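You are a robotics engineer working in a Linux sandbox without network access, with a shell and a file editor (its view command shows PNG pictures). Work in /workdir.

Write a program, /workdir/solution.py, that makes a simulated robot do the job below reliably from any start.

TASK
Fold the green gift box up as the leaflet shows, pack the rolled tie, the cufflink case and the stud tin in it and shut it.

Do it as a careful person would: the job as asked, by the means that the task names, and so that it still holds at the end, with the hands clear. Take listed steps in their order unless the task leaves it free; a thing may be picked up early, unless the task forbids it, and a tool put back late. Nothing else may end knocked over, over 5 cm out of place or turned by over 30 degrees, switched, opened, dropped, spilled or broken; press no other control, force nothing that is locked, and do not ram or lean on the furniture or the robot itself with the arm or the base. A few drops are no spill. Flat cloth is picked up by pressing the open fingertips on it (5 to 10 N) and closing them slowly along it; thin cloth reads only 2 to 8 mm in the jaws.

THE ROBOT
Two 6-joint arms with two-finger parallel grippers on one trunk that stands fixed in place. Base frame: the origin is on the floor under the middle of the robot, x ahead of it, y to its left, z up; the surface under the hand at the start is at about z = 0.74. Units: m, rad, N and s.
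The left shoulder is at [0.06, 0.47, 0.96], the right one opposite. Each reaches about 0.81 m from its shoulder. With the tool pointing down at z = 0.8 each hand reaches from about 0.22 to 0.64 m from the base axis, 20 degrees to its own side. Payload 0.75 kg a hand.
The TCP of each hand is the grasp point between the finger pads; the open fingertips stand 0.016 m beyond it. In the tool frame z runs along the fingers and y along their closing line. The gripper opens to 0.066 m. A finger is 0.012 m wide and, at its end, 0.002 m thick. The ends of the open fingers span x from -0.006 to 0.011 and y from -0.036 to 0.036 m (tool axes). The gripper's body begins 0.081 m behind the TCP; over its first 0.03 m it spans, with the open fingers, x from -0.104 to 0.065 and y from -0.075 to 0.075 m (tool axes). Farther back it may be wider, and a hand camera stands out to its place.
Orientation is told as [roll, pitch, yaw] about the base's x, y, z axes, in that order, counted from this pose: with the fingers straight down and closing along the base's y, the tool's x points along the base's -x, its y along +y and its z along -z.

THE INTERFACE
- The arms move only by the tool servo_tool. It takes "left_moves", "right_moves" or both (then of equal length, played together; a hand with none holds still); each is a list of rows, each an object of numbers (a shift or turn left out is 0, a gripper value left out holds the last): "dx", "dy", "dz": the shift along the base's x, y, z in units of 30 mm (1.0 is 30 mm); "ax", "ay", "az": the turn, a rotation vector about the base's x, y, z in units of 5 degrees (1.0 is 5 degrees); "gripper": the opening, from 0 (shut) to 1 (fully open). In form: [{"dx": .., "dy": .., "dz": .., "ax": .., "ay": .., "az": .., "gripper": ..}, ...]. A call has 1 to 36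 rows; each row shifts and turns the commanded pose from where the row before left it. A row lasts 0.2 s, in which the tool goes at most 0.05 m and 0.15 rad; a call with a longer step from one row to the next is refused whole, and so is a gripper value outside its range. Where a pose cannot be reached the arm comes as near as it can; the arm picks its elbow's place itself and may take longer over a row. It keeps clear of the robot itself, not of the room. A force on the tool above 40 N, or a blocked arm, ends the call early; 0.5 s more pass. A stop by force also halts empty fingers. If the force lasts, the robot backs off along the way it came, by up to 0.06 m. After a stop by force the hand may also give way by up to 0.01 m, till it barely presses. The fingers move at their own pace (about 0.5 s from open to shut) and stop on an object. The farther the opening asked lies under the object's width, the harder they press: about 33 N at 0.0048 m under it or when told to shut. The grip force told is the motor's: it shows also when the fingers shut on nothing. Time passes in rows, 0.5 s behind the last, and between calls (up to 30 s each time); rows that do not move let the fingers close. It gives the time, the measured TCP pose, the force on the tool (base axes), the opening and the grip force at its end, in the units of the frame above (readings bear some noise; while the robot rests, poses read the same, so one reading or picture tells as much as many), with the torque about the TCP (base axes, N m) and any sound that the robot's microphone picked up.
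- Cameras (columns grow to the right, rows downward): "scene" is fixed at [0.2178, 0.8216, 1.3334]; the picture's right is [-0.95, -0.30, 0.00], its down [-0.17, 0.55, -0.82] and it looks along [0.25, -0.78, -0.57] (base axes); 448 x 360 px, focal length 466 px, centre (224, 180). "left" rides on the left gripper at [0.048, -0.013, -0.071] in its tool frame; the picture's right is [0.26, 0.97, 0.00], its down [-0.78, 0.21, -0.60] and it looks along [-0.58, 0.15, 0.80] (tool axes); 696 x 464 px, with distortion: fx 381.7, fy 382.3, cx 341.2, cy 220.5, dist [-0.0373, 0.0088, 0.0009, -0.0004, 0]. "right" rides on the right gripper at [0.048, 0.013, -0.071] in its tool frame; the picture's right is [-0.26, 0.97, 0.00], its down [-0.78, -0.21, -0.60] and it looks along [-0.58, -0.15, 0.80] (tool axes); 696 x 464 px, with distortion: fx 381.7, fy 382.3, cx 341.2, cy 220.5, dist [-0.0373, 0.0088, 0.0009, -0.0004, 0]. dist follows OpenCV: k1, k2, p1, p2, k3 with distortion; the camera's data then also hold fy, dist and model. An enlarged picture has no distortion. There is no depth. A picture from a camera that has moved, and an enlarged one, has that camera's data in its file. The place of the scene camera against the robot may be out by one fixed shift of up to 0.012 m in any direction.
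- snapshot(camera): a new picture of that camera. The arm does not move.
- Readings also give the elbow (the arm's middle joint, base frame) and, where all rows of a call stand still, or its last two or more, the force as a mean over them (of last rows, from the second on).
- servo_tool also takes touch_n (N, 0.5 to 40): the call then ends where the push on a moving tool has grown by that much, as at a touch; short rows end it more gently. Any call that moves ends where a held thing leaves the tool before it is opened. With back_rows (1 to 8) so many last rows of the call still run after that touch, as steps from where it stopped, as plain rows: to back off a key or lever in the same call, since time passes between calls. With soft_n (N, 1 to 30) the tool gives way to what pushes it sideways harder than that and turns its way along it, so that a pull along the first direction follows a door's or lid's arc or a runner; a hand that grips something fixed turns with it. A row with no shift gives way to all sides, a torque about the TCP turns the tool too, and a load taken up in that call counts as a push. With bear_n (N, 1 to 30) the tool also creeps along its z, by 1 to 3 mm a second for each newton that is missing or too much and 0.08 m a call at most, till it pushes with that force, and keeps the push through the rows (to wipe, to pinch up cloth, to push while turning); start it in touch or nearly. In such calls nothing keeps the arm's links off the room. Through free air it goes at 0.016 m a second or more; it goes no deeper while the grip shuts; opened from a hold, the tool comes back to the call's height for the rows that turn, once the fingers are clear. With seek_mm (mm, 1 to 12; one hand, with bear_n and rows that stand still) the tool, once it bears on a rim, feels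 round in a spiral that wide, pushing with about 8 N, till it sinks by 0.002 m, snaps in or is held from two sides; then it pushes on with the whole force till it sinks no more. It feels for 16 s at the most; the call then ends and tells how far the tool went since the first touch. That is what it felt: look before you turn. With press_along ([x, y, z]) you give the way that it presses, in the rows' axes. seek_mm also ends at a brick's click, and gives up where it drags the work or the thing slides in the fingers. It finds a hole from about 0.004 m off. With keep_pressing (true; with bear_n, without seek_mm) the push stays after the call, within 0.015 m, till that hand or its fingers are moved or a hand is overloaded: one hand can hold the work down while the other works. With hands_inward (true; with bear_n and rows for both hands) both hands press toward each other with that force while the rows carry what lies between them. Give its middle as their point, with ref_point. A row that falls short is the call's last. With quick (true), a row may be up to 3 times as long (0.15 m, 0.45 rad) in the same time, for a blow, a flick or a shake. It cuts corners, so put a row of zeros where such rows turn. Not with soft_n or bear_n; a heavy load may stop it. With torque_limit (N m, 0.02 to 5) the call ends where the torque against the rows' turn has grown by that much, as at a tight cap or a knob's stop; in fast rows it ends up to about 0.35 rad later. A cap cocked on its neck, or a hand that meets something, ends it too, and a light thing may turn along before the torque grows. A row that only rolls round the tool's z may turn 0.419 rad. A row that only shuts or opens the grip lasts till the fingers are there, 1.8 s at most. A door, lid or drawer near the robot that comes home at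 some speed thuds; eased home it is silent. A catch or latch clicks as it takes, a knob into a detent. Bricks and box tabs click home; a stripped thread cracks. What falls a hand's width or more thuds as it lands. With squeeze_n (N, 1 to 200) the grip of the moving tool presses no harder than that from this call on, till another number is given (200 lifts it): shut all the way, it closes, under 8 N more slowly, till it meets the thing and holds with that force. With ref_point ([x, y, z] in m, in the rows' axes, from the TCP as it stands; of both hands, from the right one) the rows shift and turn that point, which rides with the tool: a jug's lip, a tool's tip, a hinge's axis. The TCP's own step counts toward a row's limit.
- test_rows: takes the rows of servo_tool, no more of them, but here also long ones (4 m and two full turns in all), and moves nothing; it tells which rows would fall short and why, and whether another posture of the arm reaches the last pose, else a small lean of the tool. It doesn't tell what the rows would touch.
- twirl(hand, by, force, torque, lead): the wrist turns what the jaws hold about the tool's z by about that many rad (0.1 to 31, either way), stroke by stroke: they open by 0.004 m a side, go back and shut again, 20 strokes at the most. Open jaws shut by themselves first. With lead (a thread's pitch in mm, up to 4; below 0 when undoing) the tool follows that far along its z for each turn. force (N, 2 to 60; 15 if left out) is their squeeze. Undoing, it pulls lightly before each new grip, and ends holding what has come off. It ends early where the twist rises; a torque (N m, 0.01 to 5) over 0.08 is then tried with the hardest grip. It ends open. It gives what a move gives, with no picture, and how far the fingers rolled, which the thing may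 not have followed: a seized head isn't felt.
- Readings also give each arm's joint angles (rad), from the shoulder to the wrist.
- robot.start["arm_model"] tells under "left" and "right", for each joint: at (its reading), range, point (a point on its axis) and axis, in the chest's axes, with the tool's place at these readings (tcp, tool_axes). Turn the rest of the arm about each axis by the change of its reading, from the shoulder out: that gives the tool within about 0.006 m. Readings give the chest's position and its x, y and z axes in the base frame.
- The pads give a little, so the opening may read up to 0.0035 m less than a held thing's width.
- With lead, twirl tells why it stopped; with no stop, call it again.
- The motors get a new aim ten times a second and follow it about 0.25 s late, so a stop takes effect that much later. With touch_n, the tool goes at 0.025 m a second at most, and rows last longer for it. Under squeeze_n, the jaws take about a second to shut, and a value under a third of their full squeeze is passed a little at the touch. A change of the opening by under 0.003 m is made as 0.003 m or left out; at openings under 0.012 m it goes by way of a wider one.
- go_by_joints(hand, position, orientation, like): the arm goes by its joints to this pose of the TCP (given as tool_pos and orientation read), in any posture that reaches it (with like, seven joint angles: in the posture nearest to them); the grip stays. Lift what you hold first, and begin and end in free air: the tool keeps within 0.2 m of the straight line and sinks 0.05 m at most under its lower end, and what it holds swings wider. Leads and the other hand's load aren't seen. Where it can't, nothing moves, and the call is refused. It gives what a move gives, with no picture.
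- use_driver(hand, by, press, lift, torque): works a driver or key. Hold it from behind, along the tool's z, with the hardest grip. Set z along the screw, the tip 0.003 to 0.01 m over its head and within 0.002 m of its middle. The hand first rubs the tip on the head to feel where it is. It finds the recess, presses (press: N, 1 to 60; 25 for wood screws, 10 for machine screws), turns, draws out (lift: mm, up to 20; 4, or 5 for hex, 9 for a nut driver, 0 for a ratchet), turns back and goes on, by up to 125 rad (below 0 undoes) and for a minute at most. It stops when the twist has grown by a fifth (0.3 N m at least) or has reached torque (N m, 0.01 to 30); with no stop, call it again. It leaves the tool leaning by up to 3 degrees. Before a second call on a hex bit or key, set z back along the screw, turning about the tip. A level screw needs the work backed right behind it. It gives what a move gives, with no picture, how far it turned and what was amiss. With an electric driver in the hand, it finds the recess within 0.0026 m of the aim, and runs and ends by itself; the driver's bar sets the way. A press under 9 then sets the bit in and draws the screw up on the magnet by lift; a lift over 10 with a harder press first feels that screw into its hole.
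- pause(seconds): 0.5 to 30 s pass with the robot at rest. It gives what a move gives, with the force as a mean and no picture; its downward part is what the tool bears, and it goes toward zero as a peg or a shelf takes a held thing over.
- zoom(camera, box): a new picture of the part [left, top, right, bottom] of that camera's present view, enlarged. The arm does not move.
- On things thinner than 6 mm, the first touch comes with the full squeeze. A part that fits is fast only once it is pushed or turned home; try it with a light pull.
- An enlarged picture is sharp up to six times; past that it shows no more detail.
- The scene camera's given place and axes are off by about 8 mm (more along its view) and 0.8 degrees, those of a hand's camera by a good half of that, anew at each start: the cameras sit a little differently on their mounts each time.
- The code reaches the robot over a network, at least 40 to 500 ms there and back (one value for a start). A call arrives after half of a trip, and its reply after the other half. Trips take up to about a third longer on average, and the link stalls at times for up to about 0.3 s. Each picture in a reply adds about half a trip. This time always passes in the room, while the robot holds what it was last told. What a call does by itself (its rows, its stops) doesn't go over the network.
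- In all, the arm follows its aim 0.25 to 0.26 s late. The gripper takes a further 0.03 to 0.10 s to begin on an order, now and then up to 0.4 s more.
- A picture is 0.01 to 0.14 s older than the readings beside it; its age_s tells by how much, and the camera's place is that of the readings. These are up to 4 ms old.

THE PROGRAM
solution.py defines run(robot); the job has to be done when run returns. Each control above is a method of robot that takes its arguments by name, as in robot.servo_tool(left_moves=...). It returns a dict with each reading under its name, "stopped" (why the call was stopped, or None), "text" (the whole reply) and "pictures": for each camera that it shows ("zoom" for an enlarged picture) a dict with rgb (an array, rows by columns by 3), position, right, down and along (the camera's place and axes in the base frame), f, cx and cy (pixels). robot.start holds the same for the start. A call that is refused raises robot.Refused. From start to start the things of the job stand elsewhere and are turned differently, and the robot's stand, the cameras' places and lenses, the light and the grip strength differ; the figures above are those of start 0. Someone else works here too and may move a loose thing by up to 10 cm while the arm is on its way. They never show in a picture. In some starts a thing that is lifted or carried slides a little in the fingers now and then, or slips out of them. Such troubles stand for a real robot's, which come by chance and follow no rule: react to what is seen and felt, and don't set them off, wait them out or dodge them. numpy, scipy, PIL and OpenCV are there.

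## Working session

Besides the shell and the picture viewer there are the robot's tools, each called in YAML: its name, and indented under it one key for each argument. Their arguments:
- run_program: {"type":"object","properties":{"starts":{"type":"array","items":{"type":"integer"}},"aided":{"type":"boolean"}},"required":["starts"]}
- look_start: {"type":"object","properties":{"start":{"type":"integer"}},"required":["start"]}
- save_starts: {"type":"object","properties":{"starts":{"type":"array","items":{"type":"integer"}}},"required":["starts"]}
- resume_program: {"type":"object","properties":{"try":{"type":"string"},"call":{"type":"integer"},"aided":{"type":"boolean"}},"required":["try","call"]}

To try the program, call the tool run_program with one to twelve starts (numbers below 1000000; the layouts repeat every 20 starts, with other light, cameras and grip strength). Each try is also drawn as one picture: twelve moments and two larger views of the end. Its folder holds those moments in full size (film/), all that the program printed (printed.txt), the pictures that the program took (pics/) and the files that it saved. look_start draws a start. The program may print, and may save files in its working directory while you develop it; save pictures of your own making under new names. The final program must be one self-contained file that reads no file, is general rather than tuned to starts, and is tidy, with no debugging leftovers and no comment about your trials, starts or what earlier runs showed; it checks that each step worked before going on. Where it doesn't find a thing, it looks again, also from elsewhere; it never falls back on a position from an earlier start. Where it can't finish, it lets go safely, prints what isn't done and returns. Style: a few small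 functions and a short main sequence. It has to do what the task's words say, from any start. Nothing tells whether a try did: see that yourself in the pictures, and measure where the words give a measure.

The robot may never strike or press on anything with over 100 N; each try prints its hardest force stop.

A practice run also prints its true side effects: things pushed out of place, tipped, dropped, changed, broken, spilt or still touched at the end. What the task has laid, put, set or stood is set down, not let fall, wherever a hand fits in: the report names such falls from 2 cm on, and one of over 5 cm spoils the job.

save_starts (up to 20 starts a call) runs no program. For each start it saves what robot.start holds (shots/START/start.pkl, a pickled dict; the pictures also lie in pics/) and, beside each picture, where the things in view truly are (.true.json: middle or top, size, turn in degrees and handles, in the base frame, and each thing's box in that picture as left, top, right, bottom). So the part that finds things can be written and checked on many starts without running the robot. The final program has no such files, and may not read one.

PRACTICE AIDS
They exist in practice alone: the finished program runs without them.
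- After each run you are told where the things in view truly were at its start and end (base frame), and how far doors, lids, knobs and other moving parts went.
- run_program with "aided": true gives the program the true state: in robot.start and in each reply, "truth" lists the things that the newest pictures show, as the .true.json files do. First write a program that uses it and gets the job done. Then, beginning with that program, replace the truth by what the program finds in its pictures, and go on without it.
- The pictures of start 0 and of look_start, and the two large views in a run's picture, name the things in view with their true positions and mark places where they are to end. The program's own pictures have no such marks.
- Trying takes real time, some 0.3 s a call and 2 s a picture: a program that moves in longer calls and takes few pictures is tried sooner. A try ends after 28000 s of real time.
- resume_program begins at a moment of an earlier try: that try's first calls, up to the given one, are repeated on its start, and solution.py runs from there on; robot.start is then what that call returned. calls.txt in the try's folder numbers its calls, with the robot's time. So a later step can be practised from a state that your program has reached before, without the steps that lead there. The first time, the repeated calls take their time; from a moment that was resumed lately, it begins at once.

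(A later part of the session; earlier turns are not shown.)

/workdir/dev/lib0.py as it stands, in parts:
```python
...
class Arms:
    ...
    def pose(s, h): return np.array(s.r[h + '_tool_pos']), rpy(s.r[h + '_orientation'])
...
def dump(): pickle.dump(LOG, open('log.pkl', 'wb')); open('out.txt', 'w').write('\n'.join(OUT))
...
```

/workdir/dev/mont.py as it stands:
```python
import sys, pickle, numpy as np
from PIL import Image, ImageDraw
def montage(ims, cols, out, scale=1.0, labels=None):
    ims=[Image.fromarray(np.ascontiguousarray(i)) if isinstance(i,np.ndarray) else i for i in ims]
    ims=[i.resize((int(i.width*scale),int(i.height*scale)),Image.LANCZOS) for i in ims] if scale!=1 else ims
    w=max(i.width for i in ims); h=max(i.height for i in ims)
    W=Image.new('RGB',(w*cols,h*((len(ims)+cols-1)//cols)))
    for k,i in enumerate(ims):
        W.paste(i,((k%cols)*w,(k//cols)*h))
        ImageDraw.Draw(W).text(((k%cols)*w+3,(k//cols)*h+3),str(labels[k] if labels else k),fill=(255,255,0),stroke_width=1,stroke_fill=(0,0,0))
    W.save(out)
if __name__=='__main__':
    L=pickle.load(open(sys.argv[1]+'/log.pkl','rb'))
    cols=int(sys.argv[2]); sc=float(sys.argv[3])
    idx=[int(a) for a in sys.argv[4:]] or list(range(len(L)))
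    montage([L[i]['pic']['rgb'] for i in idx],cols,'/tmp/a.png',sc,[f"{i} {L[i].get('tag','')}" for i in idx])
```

```bash
cd /workdir; cat > dev/card.py <<'EOF'
import cv2
import numpy as np
from scipy.spatial.transform import Rotation as Rot

THICK = 3.2


def mirrored(half):
    return half + [(-u, v) for u, v in half[::-1]]


def blank_panels():
    """name: (parent, a point of the crease, the way from the crease to the free edge, convex outline)"""
    panels = {
        'floor': (None, (0, 0), (0, 1), mirrored([(91.5, -81.5), (91.5, 81.5)])),
        'front': ('floor', (0, -81.5), (0, -1), mirrored([(91.5, -129.7), (91.5, -81.5)])),
        'top': ('front', (0, -129.7), (0, -1), mirrored([(88, -136.5), (88, -129.7)])),
        'inner': ('top', (0, -136.5), (0, -1), mirrored([(85, -183.5), (88, -136.5)])),
        'back': ('floor', (0, 81.5), (0, 1), mirrored([(91.5, 81.5), (91.5, 129.5)])),
        'lid': ('back', (0, 129.5), (0, 1), mirrored([(87.3, 129.5), (87.3, 282.8)])),
        'flap': ('lid', (0, 282.8), (0, 1), mirrored([(82, 282.8), (70, 322)]))}
    for s, n in ((-1, '-'), (1, '+')):
        for name, parent, point, way, outline in (
                ('side', 'floor', (91.5, 0), (1, 0), [(91.5, -80), (139.5, -80), (139.5, 78.3), (91.5, 78.3)]),
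                ('fear', 'side' + n, (0, -78.3), (0, -1), [(94.7, -78.3), (94.7, -139), (127, -139), (137.7, -120), (137.7, -78.3)]),
                ('bear', 'side' + n, (0, 78.3), (0, 1), [(94.7, 78.3), (94.7, 133), (127.5, 133), (137.7, 113), (137.7, 78.3)]),
                ('wing', 'lid', (86.9, 0), (1, 0), [(86.9, 135), (98, 140), (110, 150), (120, 164), (126.5, 178), (126.5, 261), (86.9, 276)]),
                ('tab', 'inner', (0, -183.5), (0, -1), [(32, -183.5), (34, -186.5), (65, -186.5), (67, -183.5)])):
            panels[name + n] = (parent, (s * point[0], point[1]), (s * way[0], way[1]), [(s * u, v) for u, v in outline])
    return panels


PANELS = blank_panels()
NAMES = list(PANELS)


def turn(vector):
    return Rot.from_rotvec(vector).as_matrix()


def panel_frames(angles):
    """Where each panel is in the box frame (mm), as (R, t) applied to its flat place."""
    frames = {None: (np.eye(3), np.zeros(3))}
    for (name, (parent, point, way, _)), angle in zip(PANELS.items(), angles):
        R = turn(np.cross([*way, 0], [0, 0, 1]) * np.radians(angle))
        hinge = np.array([*point, THICK / 2])
        Rp, tp = frames[parent]
        frames[name] = (Rp @ R, Rp @ (hinge - R @ hinge) + tp)
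    return frames


def slab(outline):
    pts = np.array(outline, float)
    n = (np.roll(pts, -1, 0) - pts) @ np.array([[0, -1], [1, 0]])
    n *= (np.sign(((pts - pts.mean(0)) * n).sum(1)) / np.linalg.norm(n, axis=1))[:, None]
    return np.vstack([np.c_[n, 0 * n[:, 0]], [0, 0, 1], [0, 0, -1]]), np.r_[(n * pts).sum(1), THICK, 0]


SLABS = [slab(p[3]) for p in PANELS.values()]


def cast(frames, origin, rays):
    """Depth along each ray to the card, the panel and the face that it meets there."""
    depth, which, face = np.full(len(rays), np.inf), np.full(len(rays), -1), np.zeros(len(rays), int)
    for i, (normals, offsets) in enumerate(SLABS):
        R, t = frames[NAMES[i]]
        rate = rays @ R @ normals.T + 1e-12
        at = (offsets + 0.15 - normals @ (R.T @ (origin - t))) / rate
        entering = np.where(rate < 0, at, -np.inf)
        near, far = entering.max(1), np.where(rate > 0, at, np.inf).min(1)
        hit = (near < far) & (near > 0) & (near < depth)
        depth[hit], which[hit], face[hit] = near[hit], i, (entering.argmax(1) - len(offsets))[hit]
    return depth, which, face


def rim_samples(spacing=4.0):
    out = []
    for i, (_, _, _, outline) in enumerate(PANELS.values()):
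        pts = np.array(outline, float)
        for a, b in zip(pts, np.roll(pts, -1, 0)):
            length = np.linalg.norm(b - a)
            n = int(length / spacing)
            out += [[i, *(a + (b - a) * (k + 0.5) / n), z, *(b - a) / length, 0] for k in range(n) for z in (0, THICK)]
    out = np.array(out)
    return out[:, 0].astype(int), out[:, 1:4], out[:, 4:]


RIM_PANEL, RIM_POINT, RIM_ALONG = rim_samples()


def placed(frames, panel, points):
    R, t = (np.array([frames[n][k] for n in NAMES]) for k in (0, 1))
    return np.einsum('nij,nj->ni', R[panel], points) + t[panel]


class Photo:
    """An undistorted, white-balanced picture."""

    def __init__(self, pic):
        self.K = np.array([[pic['f'], 0, pic['cx'] - OFF], [0, pic.get('fy', pic['f']), pic['cy'] - OFF], [0, 0, 1]])
        rgb = np.asarray(pic['rgb'])
        if 'dist' in pic:
            rgb = cv2.undistort(rgb, self.K, np.array(pic['dist'], float))
        self.raw = rgb
        rgb = cv2.GaussianBlur(rgb.astype(np.float32), (0, 0), 0.8)
        low = rgb.min(2)
        pale = (low > 0.75 * np.percentile(low, 98)) & (low > 0.7 * rgb.max(2))
        white = np.median(rgb[pale], 0) if pale.sum() > 500 else np.full(3, 200.0)
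        self.rgb = rgb / white.astype(np.float32)
        r, g, b = np.moveaxis(self.rgb, 2, 0)
        self.green = (g - r) / (g + r + 0.1)
        axes = np.array([pic['right'], pic['down'], pic['along']]).T
        self.given = (Rot.from_matrix(axes).as_matrix(), 1000 * np.array(pic['position']))

    def pixels(self, camera, points):
        c = (points - camera[1]) @ camera[0]
        return (c / np.maximum(c[:, 2:], 1.0) @ self.K.T)[:, :2]

    def rays(self, camera, pixels):
        return np.c_[pixels, np.ones(len(pixels))] @ np.linalg.inv(self.K).T @ camera[0].T

    def sample(self, image, px):
        return cv2.remap(image, px[..., 0].astype(np.float32), px[..., 1].astype(np.float32), cv2.INTER_LINEAR)


OFF = 0.5


def match_outline(photo, camera, frames, reach):
    """Rim samples on the model's outline, each with the picture's edge next to it and that edge's normal."""
    points = placed(frames, RIM_PANEL, RIM_POINT)
    px = photo.pixels(camera, points)
    depth = (points - camera[1]) @ camera[0][:, 2]
    size = np.array(photo.green.shape[::-1])
    ids = np.flatnonzero((depth > 30) & (px > 4).all(1) & (px < size - 5).all(1))
    px = px[ids]
    along = photo.pixels(camera, placed(frames, RIM_PANEL[ids], RIM_POINT[ids] + RIM_ALONG[ids])) - px
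    normal = along[:, ::-1] * [1, -1] / (np.linalg.norm(along, axis=1)[:, None] + 1e-9)
    scale = photo.K[0, 0] / depth[ids]
    on = {d: cast(frames, camera[1], photo.rays(camera, px + normal * d * scale[:, None]))[1] >= 0 for d in (-4, -0.35, 0.35, 4)}
    outward = (on[-0.35] & ~on[0.35] & ~on[4]).astype(int) - (on[0.35] & ~on[-0.35] & ~on[-4])
    keep = outward != 0
    ids, px, normal, scale = ids[keep], px[keep], (normal * outward[:, None])[keep], scale[keep]
    if not len(ids):
        return ids, px, normal, 0
    steps = np.arange(-reach - 20, reach + 6, dtype=float)
    line = px[:, None] + normal[:, None] * steps[:, None]
    red, green = np.log(photo.sample(photo.rgb[..., 0], line) + 0.1), photo.sample(photo.green, line)
    k = np.arange(20, 20 + 2 * reach + 1)
    slope = red[:, 2:] - red[:, :-2]
    peak = (slope[:, k - 1] >= slope[:, k - 2]) & (slope[:, k - 1] > slope[:, k])
    behind = k[None] - np.clip(THICK * scale + 3, 3, 20).astype(int)[:, None]
    card = np.maximum(np.take_along_axis(green, behind, 1), green[:, k - 3]) > 0.1
    good = peak & card & (green[:, k + 3] < 0.06) & (red[:, k + 2] - red[:, k - 2] > 0.25) & (red[:, k + 3] > np.log(0.5))
    best = k[np.where(good, np.abs(steps[k]), np.inf).argmin(1)]
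    a, b, c = (slope[np.arange(len(ids)), best + d] for d in (-2, -1, 0))
    shift = steps[best] + np.clip(0.5 * (a - c) / (a - 2 * b + c - 1e-9), -0.5, 0.5)
    found = good.any(1)
    return ids[found], (px + normal * shift[:, None])[found], normal[found], len(ids)
EOF
cat > dev/pnp.py <<'EOF'
import sys, pickle; sys.path.insert(0,'dev')
from card import *
import card
from mont import montage
def inbox(cam,pose):
    Rb=turn([0,0,pose[2]]); return Rb.T@cam[0], Rb.T@(cam[1]-np.array([pose[0]*1000,pose[1]*1000,740]))
def fit(ph,cam0,angles=None,reaches=(50,40,25,15,8,4,3,3)):
    fr=panel_frames(np.zeros(len(NAMES)) if angles is None else angles)
    x=np.zeros(6); C=lambda x:(turn(x[:3])@cam0[0],cam0[1]+x[3:]); sd=np.array([.05]*3+[10]*3)
    for reach in reaches:
        ids,px,n,tot=match_outline(ph,C(x),fr,reach)
        if len(ids)<10: return None
        X=placed(fr,RIM_PANEL[ids],RIM_POINT[ids])
        f=lambda x:((ph.pixels(C(x),X)-px)*n).sum(1)
        for it in range(4):
            r=f(x); J=np.stack([(f(x+np.eye(6)[k]*sd*1e-3)-r)/1e-3 for k in range(6)],1)
            s=max(reach/5,0.5); w=1/(1+(r/s)**2)/s**2/4
            H=J.T@(J*w[:,None])+np.eye(6); x=x-np.linalg.solve(H,J.T@(w*r)+x/sd)*sd
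    return C(x),ids,px,n,f(x),np.sqrt(np.diag(np.linalg.inv(H)))*sd
def overlay(ph,cam,fr,px=None):
    im=ph.raw.copy(); pts=placed(fr,RIM_PANEL,RIM_POINT); q=ph.pixels(cam,pts)
    d=cast(fr,cam[1],pts-cam[1])[0]
    for p in q[d>0.985]:
        if abs(p).max()<2000: cv2.circle(im,(int(round(p[0])),int(round(p[1]))),0,(255,0,255),-1)
    if px is not None:
        for p in px: cv2.circle(im,(int(round(p[0])),int(round(p[1]))),1,(255,255,0),-1)
    return im
if __name__=='__main__':
    P=np.load('dev/true_poses.npy')[18]; out={}
    for run in ('011_start18','011_start38'):
        L=pickle.load(open(f'runs/{run}/log.pkl','rb')); ims=[]; out[run]=[]
        for i,l in enumerate(L):
            ph=Photo(l['pic']); c0=inbox(ph.given,P); res=fit(ph,c0); out[run].append(res)
            if res is None: print(i,'fail'); continue
            cam,ids,px,n,r,sd=res
            if i%6==0: print(i,l['cam'],len(ids),'rms %.2f mean %.2f'%(r.std(),r.mean()),np.round(np.degrees(Rot.from_matrix(cam[0]@c0[0].T).as_rotvec()),1),np.round(cam[1]-c0[1],1),np.round(sd[3:],1))
            if i%6==0 or i>53: ims.append(overlay(ph,cam,panel_frames(np.zeros(len(NAMES))),px))
        print(run,'rms',np.round([o[4].std() for o in out[run] if o],2))
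        montage(ims[:12],4,f'/tmp/{"a" if run[-2]=="1" else "b"}.png',0.7)
    pickle.dump(out,open('dev/pnp011.pkl','wb'))
EOF
time python3 dev/pnp.py
```

```text
0 left 146 rms 0.40 mean -0.09 [-0.3  0.1  1.8] [1.3 3.  0.2] [1.4 1.3 0.9]
6 left 220 rms 0.41 mean -0.09 [-1.4 -0.   1.6] [2.4 1.4 2.7] [0.6 0.3 0.6]
12 left 158 rms 0.48 mean -0.10 [-1.  -0.3  1.6] [ 3.1 -0.7  2.9] [1.4 1.5 1. ]
18 left 214 rms 0.32 mean -0.03 [-0.4 -0.   1.7] [-4.7  1.3  2.3] [1.6 1.  0.9]
24 left 118 rms 0.38 mean 0.01 [-0.7  0.2  2. ] [1.2 1.5 0.3] [2.  2.3 0.7]
30 right 193 rms 0.23 mean 0.03 [-0.7 -3.1  3.5] [-1.4  9.9 -7.9] [1.4 1.  0.3]
36 right 214 rms 0.20 mean -0.01 [-0.7 -3.1  4.2] [ 6.2  6.3 -6.8] [0.5 0.8 1.1]
42 right 158 rms 0.20 mean -0.02 [-0.9 -3.3  4. ] [ -2.9  -0.5 -12.8] [0.6 0.7 0.6]
48 right 205 rms 0.14 mean -0.00 [-0.7 -2.5  3.6] [ 6.6  5.6 -3.1] [0.4 2.2 1.3]
54 scene 228 rms 0.18 mean 0.08 [-0.2 -0.3 -0.3] [-15.2  -1.1  -2.3] [5.  6.4 6.4]
011_start18 rms [0.4  0.19 0.27 0.26 0.3  0.39 0.41 0.22 0.33 0.36 0.39 0.24 0.48 0.3
 0.3  0.35 0.28 0.34 0.32 0.32 0.34 0.34 0.21 0.4  0.38 0.34 0.33 0.25
 0.23 0.3  0.23 0.25 0.35 0.24 0.21 0.19 0.2  0.23 0.35 0.4  0.4  0.4
 0.2  0.24 0.21 0.29 0.27 0.19 0.14 0.42 0.35 0.33 0.33 0.34 0.18 0.15]
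0 left 159 rms 0.43 mean -0.08 [-0.   0.3  1.6] [-1.1 -3.4 -5.1] [1.4 1.2 0.8]
6 left 223 rms 0.43 mean -0.11 [-0.9  0.2  1.6] [ 3.2 -1.3 -5.1] [0.5 0.3 0.6]
12 left 161 rms 0.46 mean -0.10 [-0.5 -0.1  1.6] [ 2.7 -0.9 -5.2] [1.2 1.3 0.8]
18 left 220 rms 0.27 mean -0.03 [-0.7 -0.1  1.5] [-1.9 -1.5 -5. ] [1.5 0.8 0.8]
24 left 119 rms 0.42 mean 0.02 [-0.5  0.5  1.6] [ 2.6 -4.4 -4.8] [1.9 2.3 0.7]
30 right 196 rms 0.21 mean 0.02 [-1.5 -2.8  2.7] [ 1.6  4.8 -7.5] [1.3 1.  0.3]
36 right 218 rms 0.20 mean -0.02 [-0.6 -2.1  3.6] [ 4.2  0.3 -7.9] [0.5 0.9 1.2]
42 right 195 rms 0.23 mean -0.02 [ 0.2 -2.8  3.5] [ -9.2   1.8 -11.9] [0.7 0.8 0.7]
48 right 211 rms 0.16 mean -0.01 [-0.4 -1.7  2.8] [ 3.8 -0.1 -3.3] [0.3 2.2 1.5]
54 scene 295 rms 0.17 mean 0.03 [ 0.4 -0.3  0.6] [-4.9  2.6 -0.7] [3.  2.2 3.8]
011_start38 rms [0.43 0.2  0.28 0.28 0.3  0.39 0.43 0.21 0.34 0.36 0.35 0.24 0.46 0.31
 0.3  0.35 0.29 0.38 0.27 0.29 0.36 0.34 0.23 0.41 0.42 0.33 0.33 0.25
 0.22 0.32 0.21 0.23 0.31 0.24 0.22 0.2  0.2  0.26 0.34 0.44 0.35 0.35
 0.23 0.24 0.24 0.28 0.26 0.26 0.16 0.49 0.31 0.31 0.32 0.31 0.17 0.27]
real	0m28.845s
user	0m28.422s
sys	0m0.552s
```

View /tmp/a.png

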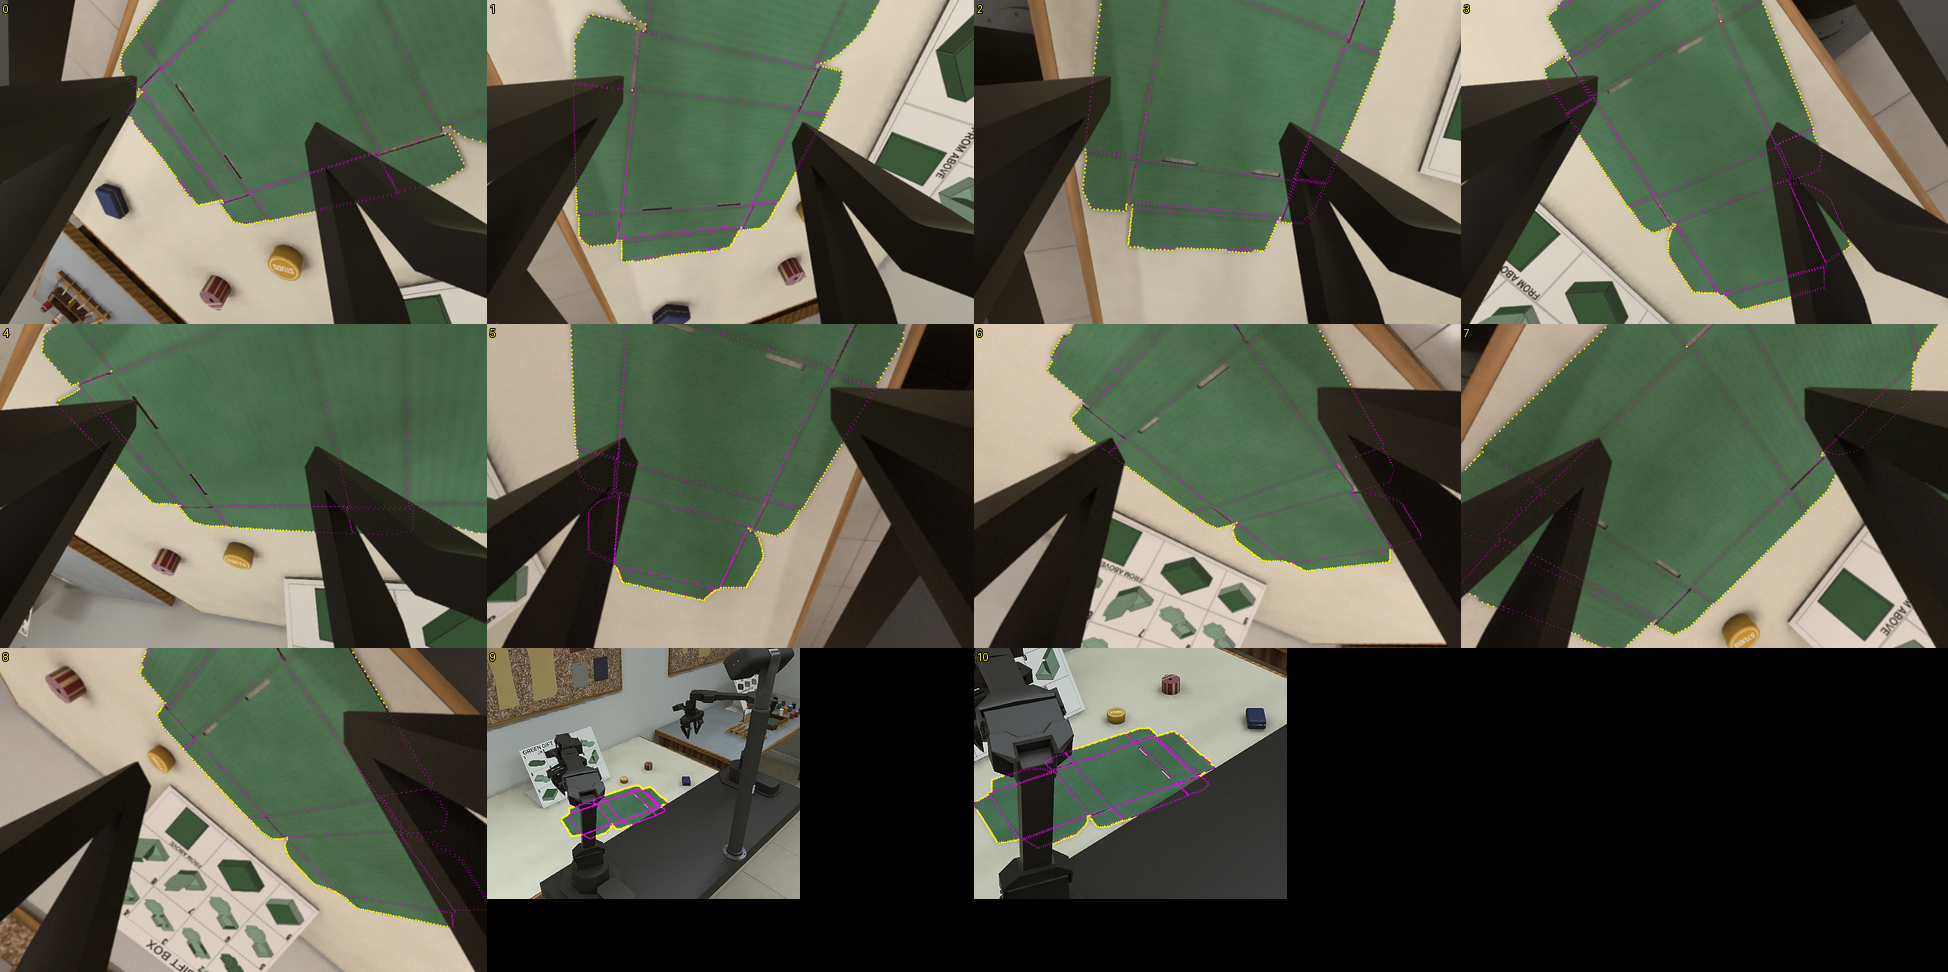

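```bash
cd /workdir; cat > dev/bundle.py <<'EOF'
import sys, pickle; sys.path.insert(0,'dev')
from card import *
out=pickle.load(open('dev/pnp011.pkl','rb'))
fr=panel_frames(np.zeros(len(NAMES)))
# edge id per sample
key={}; EK=[]; ET=[]; EN=[]
for i,p,al in zip(RIM_PANEL,RIM_POINT,RIM_ALONG):
    pts=np.array(PANELS[NAMES[i]][3],float); best=None
    for j,(a,b) in enumerate(zip(pts,np.roll(pts,-1,0))):
        t=(p[:2]-a)@(b-a)/((b-a)@(b-a)); d=np.linalg.norm(a+t*(b-a)-p[:2])
        if d<1e-6 and 0<t<1: best=(a,b,t,j)
    a,b,t,j=best; A=(abs(a[0]),a[1]);Bq=(abs(b[0]),b[1])
    if A>Bq: A,Bq,t=Bq,A,1-t
    k=(NAMES[i].strip('+-'),A,Bq); EK.append(key.setdefault(k,len(key))); ET.append(t if A!=Bq else .5); EN.append(SLABS[i][0][j])
EK=np.array(EK);ET=np.array(ET);EN=np.array(EN); m=2*len(key)+5
H=np.eye(m)/1.0; g=np.zeros(m); cnt=np.zeros(len(key))
H[-5:,-5:]=np.eye(5)*1e-2
for run,res in out.items():
    L=pickle.load(open(f'runs/{run}/log.pkl','rb'))
    for l,o in zip(L,res):
        if o is None or l['cam']=='scene': continue
        ph=Photo(l['pic']); cam,ids,px,n,r,_=o; X=RIM_POINT[ids]
        f=lambda cam,X:((ph.pixels(cam,X)-px)*n).sum(1)
        Jc=np.stack([(f((turn(np.eye(3)[k]*1e-4)@cam[0],cam[1]),X)-r)/1e-4 for k in range(3)]+[(f((cam[0],cam[1]+np.eye(3)[k]*.01),X)-r)/.01 for k in range(3)],1)
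        de=(f(cam,X+EN[ids]*.01)-r)/.01; J=np.zeros((len(ids),m))
        J[np.arange(len(ids)),2*EK[ids]]=de*(1-ET[ids]); J[np.arange(len(ids)),2*EK[ids]+1]=de*ET[ids]
        J[:,-1]=((px-ph.K[:2,2])*n).sum(1)*0.01; J[:,-2]=n[:,0]; J[:,-3]=n[:,1]; J[:,-4]=1
        J[:,-5]=(f(cam,X+np.c_[0*X[:,:2],X[:,2]>1]*.01)-r)/.01
        w=1/np.sqrt(1+(r/.7)**2); Jc*=w[:,None];J*=w[:,None];r=r*w
        Pj=np.eye(len(ids))-Jc@np.linalg.pinv(Jc); H+=J.T@Pj@J; g+=J.T@Pj@r; np.add.at(cnt,EK[ids],1)
x=-np.linalg.solve(H,g)
for k,i in key.items():
    if cnt[i]>20: print(k[0],[tuple(map(float,q)) for q in k[1:]],int(cnt[i]),np.round(x[2*i:2*i+2],2))
print('thick, bias px, cy, cx, f%',np.round(x[-5:],2))
EOF
python3 dev/bundle.py
```

```text
front [(91.5, -129.7), (91.5, -129.7)] 52 [0.98 0.98]
top [(88.0, -136.5), (88.0, -129.7)] 50 [0.58 0.58]
inner [(85.0, -183.5), (88.0, -136.5)] 1238 [0.66 0.58]
inner [(85.0, -183.5), (85.0, -183.5)] 1180 [-0.36 -0.36]
back [(91.5, 129.5), (91.5, 129.5)] 38 [0.37 0.37]
lid [(87.3, 129.5), (87.3, 282.8)] 206 [0.28 0.21]
lid [(87.3, 282.8), (87.3, 282.8)] 82 [-0.28 -0.28]
flap [(70.0, 322.0), (82.0, 282.8)] 797 [0.36 0.09]
flap [(70.0, 322.0), (70.0, 322.0)] 1573 [0.25 0.25]
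side [(139.5, -80.0), (139.5, 78.3)] 5283 [-0.09 -0.07]
fear [(94.7, -139.0), (94.7, -78.3)] 121 [-0.17 -0.19]
fear [(94.7, -139.0), (127.0, -139.0)] 876 [-0.21 -0.18]
fear [(127.0, -139.0), (137.7, -120.0)] 577 [ 0.34 -0.65]
fear [(137.7, -120.0), (137.7, -78.3)] 1120 [-0.19 -0.22]
bear [(94.7, 78.3), (94.7, 133.0)] 30 [-0.01 -0.15]
bear [(94.7, 133.0), (127.5, 133.0)] 864 [0.05 0.04]
bear [(127.5, 133.0), (137.7, 113.0)] 604 [ 0.04 -0.08]
bear [(137.7, 78.3), (137.7, 113.0)] 1008 [-0.25 -0.12]
wing [(86.9, 135.0), (98.0, 140.0)] 174 [0.01 1.05]
wing [(98.0, 140.0), (110.0, 150.0)] 344 [1.09 0.02]
wing [(110.0, 150.0), (120.0, 164.0)] 475 [-0.03 -0.72]
wing [(120.0, 164.0), (126.5, 178.0)] 376 [-0.81 -0.36]
wing [(126.5, 178.0), (126.5, 261.0)] 1809 [0.34 0.38]
wing [(86.9, 276.0), (126.5, 261.0)] 736 [-0.08 -0.35]
tab [(34.0, -186.5), (65.0, -186.5)] 681 [-0.39 -0.37]
thick, bias px, cy, cx, f% [-0.55 -0.06 -0.01  0.01 -0.18]
```

```bash
cd /workdir; python3 - <<'EOF'
s=open('dev/card.py').read()
s=s.replace("THICK = 3.2","THICK = 3.0")
s=s.replace("mirrored([(88, -136.5), (88, -129.7)])","mirrored([(88.5, -136.5), (88.5, -129.7)])").replace("mirrored([(85, -183.5), (88, -136.5)])","mirrored([(85.6, -183.2), (88.5, -136.5)])")
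s=s.replace("(87.3, 129.5), (87.3, 282.8)","(87.5, 129.5), (87.5, 282.8)").replace("(82, 282.8), (70, 322)","(82, 282.8), (70.3, 322.2)")
s=s.replace("[(94.7, -78.3), (94.7, -139), (127, -139), (137.7, -120), (137.7, -78.3)]","[(94.7, -78.3), (94.7, -138.8), (127.4, -138.8), (137.5, -119), (137.5, -78.3)]")
s=s.replace("(137.7, 113), (137.7, 78.3)","(137.5, 113), (137.5, 78.3)")
s=s.replace("[(86.9, 135), (98, 140), (110, 150), (120, 164), (126.5, 178), (126.5, 261), (86.9, 276)]","[(86.9, 135), (98.6, 139.1), (110, 150), (119.3, 164.4), (126.8, 179.5), (126.8, 260.6), (86.9, 276)]")
s=s.replace("[(32, -183.5), (34, -186.5), (65, -186.5), (67, -183.5)]","[(32, -183.2), (34, -186.1), (65, -186.1), (67, -183.2)]").replace("(0, -183.5), (0, -1)","(0, -183.2), (0, -1)")
open('dev/card.py','w').write(s)
EOF
python3 dev/pnp.py > /dev/null
cat > dev/kin.py <<'EOF'
import numpy as np
from scipy.spatial.transform import Rotation as Rot
def turn(v): return Rot.from_rotvec(v).as_matrix()
LIVE=[0,1,3,4,5,6]
class Chain:
    def __init__(s,m,chest=(0,0,0.96)):
        s.at=np.array(m['at'])[LIVE]; s.pt=(np.array(m['point'])[LIVE]+chest)*1000; ax=np.array(m['axis'])[LIVE]; s.ax=ax/np.linalg.norm(ax,axis=1)[:,None]
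        s.tcp=(np.array(m['tcp'])+chest)*1000; s.R=Rot.from_matrix(np.array(m['tool_axes']).T).as_matrix(); s.range=np.array(m['range'])[LIVE]
    def fk(s,q):
        R=np.eye(3);t=np.zeros(3);P=[];A=[]
        for p,a,d in zip(s.pt,s.ax,q-s.at):
            P.append(R@p+t);A.append(R@a);Q=turn(a*d);t=t+R@(p-Q@p);R=R@Q
        return R@s.R,R@s.tcp+t,np.array(P),np.array(A)
    def ik(s,q,R,p,n=30):
        q=q.copy()
        for i in range(n):
            Rq,pq,P,A=s.fk(q); e=np.r_[(p-pq)/200,Rot.from_matrix(R@Rq.T).as_rotvec()]
            if np.abs(e).max()<1e-5: break
            J=np.c_[np.cross(A,pq-P)/200,A].T; d=np.linalg.solve(J.T@J+1e-4*np.eye(6),J.T@e); q=np.clip(q+d/max(1,np.abs(d).max()/.3),*s.range.T)
        return q,np.abs(e).max()
EOF
cat > dev/kerr.py <<'EOF'
import sys, pickle; sys.path.insert(0,'dev')
from card import *; from kin import *; from lib0 import rpy
np.set_printoptions(precision=2,suppress=True,linewidth=170)
out=pickle.load(open('dev/pnp011.pkl','rb')); P=np.load('dev/true_poses.npy')[18]; Rb=turn([0,0,P[2]]); tb=np.array([P[0]*1000,P[1]*1000,740])
for run,res in out.items():
    L=pickle.load(open(f'runs/{run}/log.pkl','rb'))
    for h in ('left','right'):
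        ch=Chain(L[0]['model'][h]); D=[]; fke=[]
        for l,o in zip(L,res):
            if l['cam']!=h or o is None: continue
            q=np.array(l['r'][h+'_joint angles'])[LIVE]; R,p,Pt,A=ch.fk(q); fke.append(p-1000*np.array(l['r'][h+'_tool_pos']))
            g=Photo(l['pic']).given; cam=(Rb@o[0][0],Rb@o[0][1]+tb)
            w=Rot.from_matrix(cam[0]@g[0].T).as_rotvec(); e=np.r_[cam[1]-g[1]+np.cross(w,p-g[1]),w*200]   # error at the TCP
            J=np.c_[np.cross(A,p-Pt),A*200].T
            Jh=np.block([[R,-np.cross(np.eye(3),p-g[1]).T@R*-1/200*1],[0*R,R]])
            Jh[:3,3:]=np.stack([np.cross(R[:,k],p-g[1]) for k in range(3)],1)/200
            # gravity torques: hand, forearm, upper arm
            com=[(0.9,p-R[:,2]*120-R[:,0]*10,6),(0.4,Pt[4],4),(0.9,(Pt[2]+Pt[3])/2*0.6+Pt[3]*.4,3),(0.8,(Pt[1]+2*Pt[2])/3,2)]
            tau=np.array([sum(m*9.81*np.cross(c-Pt[j],[0,0,-1])@A[j]/1000 for m,c,n in com if j<n) for j in range(6)])
            qc=ch.ik(q,l['cmd'][h][1],l['cmd'][h][0]*1000)[0]
            D.append((e,J,Jh,tau,qc-q,q))
        E=np.concatenate([d[0] for d in D])
        print(run,h,'fk err',np.abs(fke).max(0),'raw rms',E.reshape(-1,6).std(0), 'mean',E.reshape(-1,6).mean(0))
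        def tryfit(name,f,show=True):
            X=np.vstack([f(d) for d in D]); x=np.linalg.solve(X.T@X+np.eye(X.shape[1])*0.02,X.T@E); r=(E-X@x).reshape(-1,6)
            print('  ',name,'resid mm',r.std(0)[:3],'deg',np.degrees(r.std(0)[3:]/200)); 
            if show: print('      ',x.reshape(-1,6).tolist() and np.round(x.reshape(-1,6),2).tolist())
            return r
        k=np.pi/180
        tryfit('off+he',lambda d:np.c_[d[1]*k,d[2]],False)
        tryfit('+sag',lambda d:np.c_[d[1]*k,d[2],d[1]*k*d[3]],False)
        tryfit('+sag+sgn+dir',lambda d:np.c_[d[1]*k,d[2],d[1]*k*d[3],d[1]*k*np.tanh(d[3]/.03),d[1]*k*np.tanh(d[4]/.003)])
        tryfit('+sag+base',lambda d:np.c_[d[1]*k,d[2],d[1]*k*d[3],np.eye(6)],False)
EOF
python3 dev/kerr.py
```

```text
011_start18 left fk err [0.62 0.64 0.68] raw rms [3.4  1.8  1.37 1.3  0.68 0.54] mean [ 1.84  1.96  1.5  -2.64  1.07  6.  ]
   off+he resid mm [0.3  0.4  0.31] deg [0.03 0.06 0.05]
   +sag resid mm [0.3  0.4  0.26] deg [0.03 0.06 0.05]
   +sag+sgn+dir resid mm [0.32 0.36 0.22] deg [0.04 0.05 0.05]
       [[-0.1, -0.1, 0.21, 0.4, -0.26, 1.21], [2.35, 4.22, -1.02, 0.26, -1.04, -1.18], [0.0, 0.01, -0.09, 0.23, -0.09, 0.17], [0.0, -0.1, 0.21, -0.03, 0.01, 0.0], [0.02, 0.0, 0.02, 0.01, 0.04, 0.03]]
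   +sag+base resid mm [0.28 0.29 0.17] deg [0.04 0.05 0.05]
011_start18 right fk err [0.79 0.48 0.6 ] raw rms [3.65 3.67 4.16 0.91 1.04 1.36] mean [  3.3    6.07  -8.61  -5.79 -10.23  13.07]
   off+he resid mm [0.47 0.46 0.58] deg [0.06 0.15 0.09]
   +sag resid mm [0.49 0.43 0.57] deg [0.08 0.12 0.08]
   +sag+sgn+dir resid mm [0.46 0.43 0.57] deg [0.08 0.12 0.08]
       [[1.17, 0.17, -0.09, -2.98, -0.3, -1.72], [-7.42, -0.95, 8.1, 1.67, 0.01, -0.38], [0.0, -0.01, 0.01, 0.37, 0.1, -0.05], [0.0, 0.17, -0.09, -0.01, -0.02, -0.06], [-0.02, -0.02, -0.01, -0.0, -0.01, -0.05]]
   +sag+base resid mm [0.39 0.34 0.42] deg [0.05 0.08 0.09]
011_start38 left fk err [0.71 0.48 0.71] raw rms [1.6  1.26 0.43 1.36 0.72 0.35] mean [ 1.81 -2.15 -5.06 -2.04  1.52  5.25]
   off+he resid mm [0.26 0.3  0.31] deg [0.04 0.06 0.06]
   +sag resid mm [0.27 0.3  0.27] deg [0.04 0.06 0.06]
   +sag+sgn+dir resid mm [0.28 0.29 0.24] deg [0.05 0.06 0.05]
       [[-0.02, -0.01, 0.12, 0.33, -0.23, 1.26], [-0.32, 2.0, 6.41, 0.78, 0.17, -0.72], [0.0, -0.0, -0.07, 0.05, -0.18, 0.13], [0.0, -0.01, 0.12, 0.0, 0.02, 0.01], [-0.01, 0.01, 0.01, -0.01, 0.01, 0.01]]
   +sag+base resid mm [0.22 0.25 0.22] deg [0.04 0.05 0.06]
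011_start38 right fk err [0.76 0.54 0.71] raw rms [3.72 1.72 3.58 2.41 1.59 1.99] mean [-0.12  3.42 -9.68 -4.91 -7.97 11.64]
   off+he resid mm [0.76 0.55 0.48] deg [0.06 0.19 0.13]
   +sag resid mm [0.77 0.52 0.47] deg [0.08 0.17 0.11]
   +sag+sgn+dir resid mm [0.75 0.51 0.46] deg [0.08 0.17 0.11]
       [[1.19, 0.13, 0.03, -2.97, -0.42, -1.29], [-1.12, -2.35, 7.97, -0.91, 2.3, 0.25], [0.0, -0.01, -0.03, 0.27, 0.29, -0.26], [0.0, 0.13, 0.03, 0.01, -0.04, -0.12], [-0.03, -0.02, -0.01, -0.01, -0.01, -0.06]]
   +sag+base resid mm [0.65 0.39 0.31] deg [0.05 0.13 0.12]
```

```bash
cd /workdir
cat > dev/trail.py <<'EOF'
import sys, pickle; sys.path.insert(0,'dev')
from kin import *; from lib0 import rpy
import cv2
np.set_printoptions(precision=2,suppress=True,linewidth=170)
im=np.full((900,1800,3),255,np.uint8)
for ri,run in enumerate(('011_start18','011_start38')):
    L=pickle.load(open(f'runs/{run}/log.pkl','rb'))
    for hi,h in enumerate(('left','right')):
        ch=Chain(L[0]['model'][h]); prev=None; D=[]
        for l in L:
            if l['cam']!=h: continue
            q=np.array(l['r'][h+'_joint angles'])[LIVE]; R,p,Pt,A=ch.fk(q)
            qc,e=ch.ik(q,l['cmd'][h][1],l['cmd'][h][0]*1000)
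            com=[(0.9,p-R[:,2]*120-R[:,0]*10,6),(0.4,Pt[4],4),(0.9,(Pt[2]+Pt[3])/2*0.6+Pt[3]*.4,3),(0.8,(Pt[1]+2*Pt[2])/3,2)]
            tau=np.array([sum(m*9.81*np.cross(c-Pt[j],[0,0,-1])@A[j]/1000 for m,c,n in com if j<n) for j in range(6)])
            if prev is not None and np.abs(prev[0]-l['cmd'][h][0]).max()>1e-6:
                pp=l['cmd'][h][0]+(prev[0]-l['cmd'][h][0])*0.1; RR=turn(0.1*Rot.from_matrix(prev[1]@l['cmd'][h][1].T).as_rotvec())@l['cmd'][h][1]
                dq=qc-ch.ik(qc,RR,pp*1000)[0]; D.append((qc-q,dq,tau))
                J=np.c_[np.cross(A,p-Pt)/1000,A].T; tq=J.T@np.r_[l['r'][h+'_wrist_force'],l['r'][h+'_torque']]; D[-1]+=(tq,)
            prev=l['cmd'][h]
        E,Dq,T,TQ=map(np.array,zip(*D))
        for j in range(6):
            X=np.c_[np.tanh(Dq[:,j]/.01),T[:,j],Dq[:,j],np.ones(len(E))]; x=np.linalg.lstsq(X,E[:,j]*1000,rcond=None)[0]
            y=np.linalg.lstsq(np.c_[E[:,j],T[:,j],np.ones(len(E))],TQ[:,j],rcond=None)[0]
            if ri==0: print(h,j,'fric,sag,lag,const (mrad)',x,'resid',(E[:,j]*1000-X@x).std().round(1),'raw',(E[:,j]*1000).std().round(1),'kp',y)
            for e,d in zip(E[:,j],Dq[:,j]): cv2.circle(im,(int(j*300+150+np.clip(d*1500,-140,140)),int(hi*450+225-e*8000)),3,(255,0,0) if ri else (0,0,255),-1)
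            cv2.line(im,(j*300,hi*450+225),(j*300+290,hi*450+225),0); cv2.line(im,(j*300+150,hi*450+145),(j*300+150,hi*450+305),0)
cv2.imwrite('/tmp/a.png',im)
EOF
python3 dev/trail.py
```

```text
left 0 fric,sag,lag,const (mrad) [-0.35  0.   -3.82  9.01] resid 8.0 raw 8.0 kp [17.71  0.   -0.13]
left 1 fric,sag,lag,const (mrad) [  19.54    0.32 -163.05    1.19] resid 8.5 raw 14.6 kp [18.75  0.    0.54]
left 2 fric,sag,lag,const (mrad) [ 11.59 -24.29 -67.45 104.18] resid 13.3 raw 16.1 kp [-84.6   -2.61  12.73]
left 3 fric,sag,lag,const (mrad) [ 14.59  19.78 -65.06 -12.94] resid 24.4 raw 26.5 kp [-2.74  0.98 -0.05]
left 4 fric,sag,lag,const (mrad) [-16.9   62.95 338.36 -27.47] resid 18.5 raw 21.2 kp [ 4.58 -5.97  1.31]
left 5 fric,sag,lag,const (mrad) [   6.79 -298.62  -48.41   16.97] resid 22.0 raw 23.9 kp [ 0.03 -0.31 -0.  ]
right 0 fric,sag,lag,const (mrad) [  2.15   0.   -22.76   0.14] resid 4.1 raw 4.3 kp [-61.94   0.    -0.05]
right 1 fric,sag,lag,const (mrad) [22.69 -3.2  11.45 10.49] resid 11.7 raw 22.0 kp [-4.05  0.16 -1.54]
right 2 fric,sag,lag,const (mrad) [ 12.74  17.15 -26.86 -80.79] resid 10.0 raw 14.7 kp [-158.92    5.42  -25.81]
right 3 fric,sag,lag,const (mrad) [  10.59   13.04 -158.43    0.82] resid 15.3 raw 15.7 kp [-3.32  0.51  0.  ]
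right 4 fric,sag,lag,const (mrad) [  8.55 -18.51  -9.94  -1.37] resid 11.1 raw 14.2 kp [45.31 -0.9   0.22]
right 5 fric,sag,lag,const (mrad) [   6.21 -131.92  -48.56   -1.33] resid 9.2 raw 11.5 kp [-1.65 -0.79  0.01]
```

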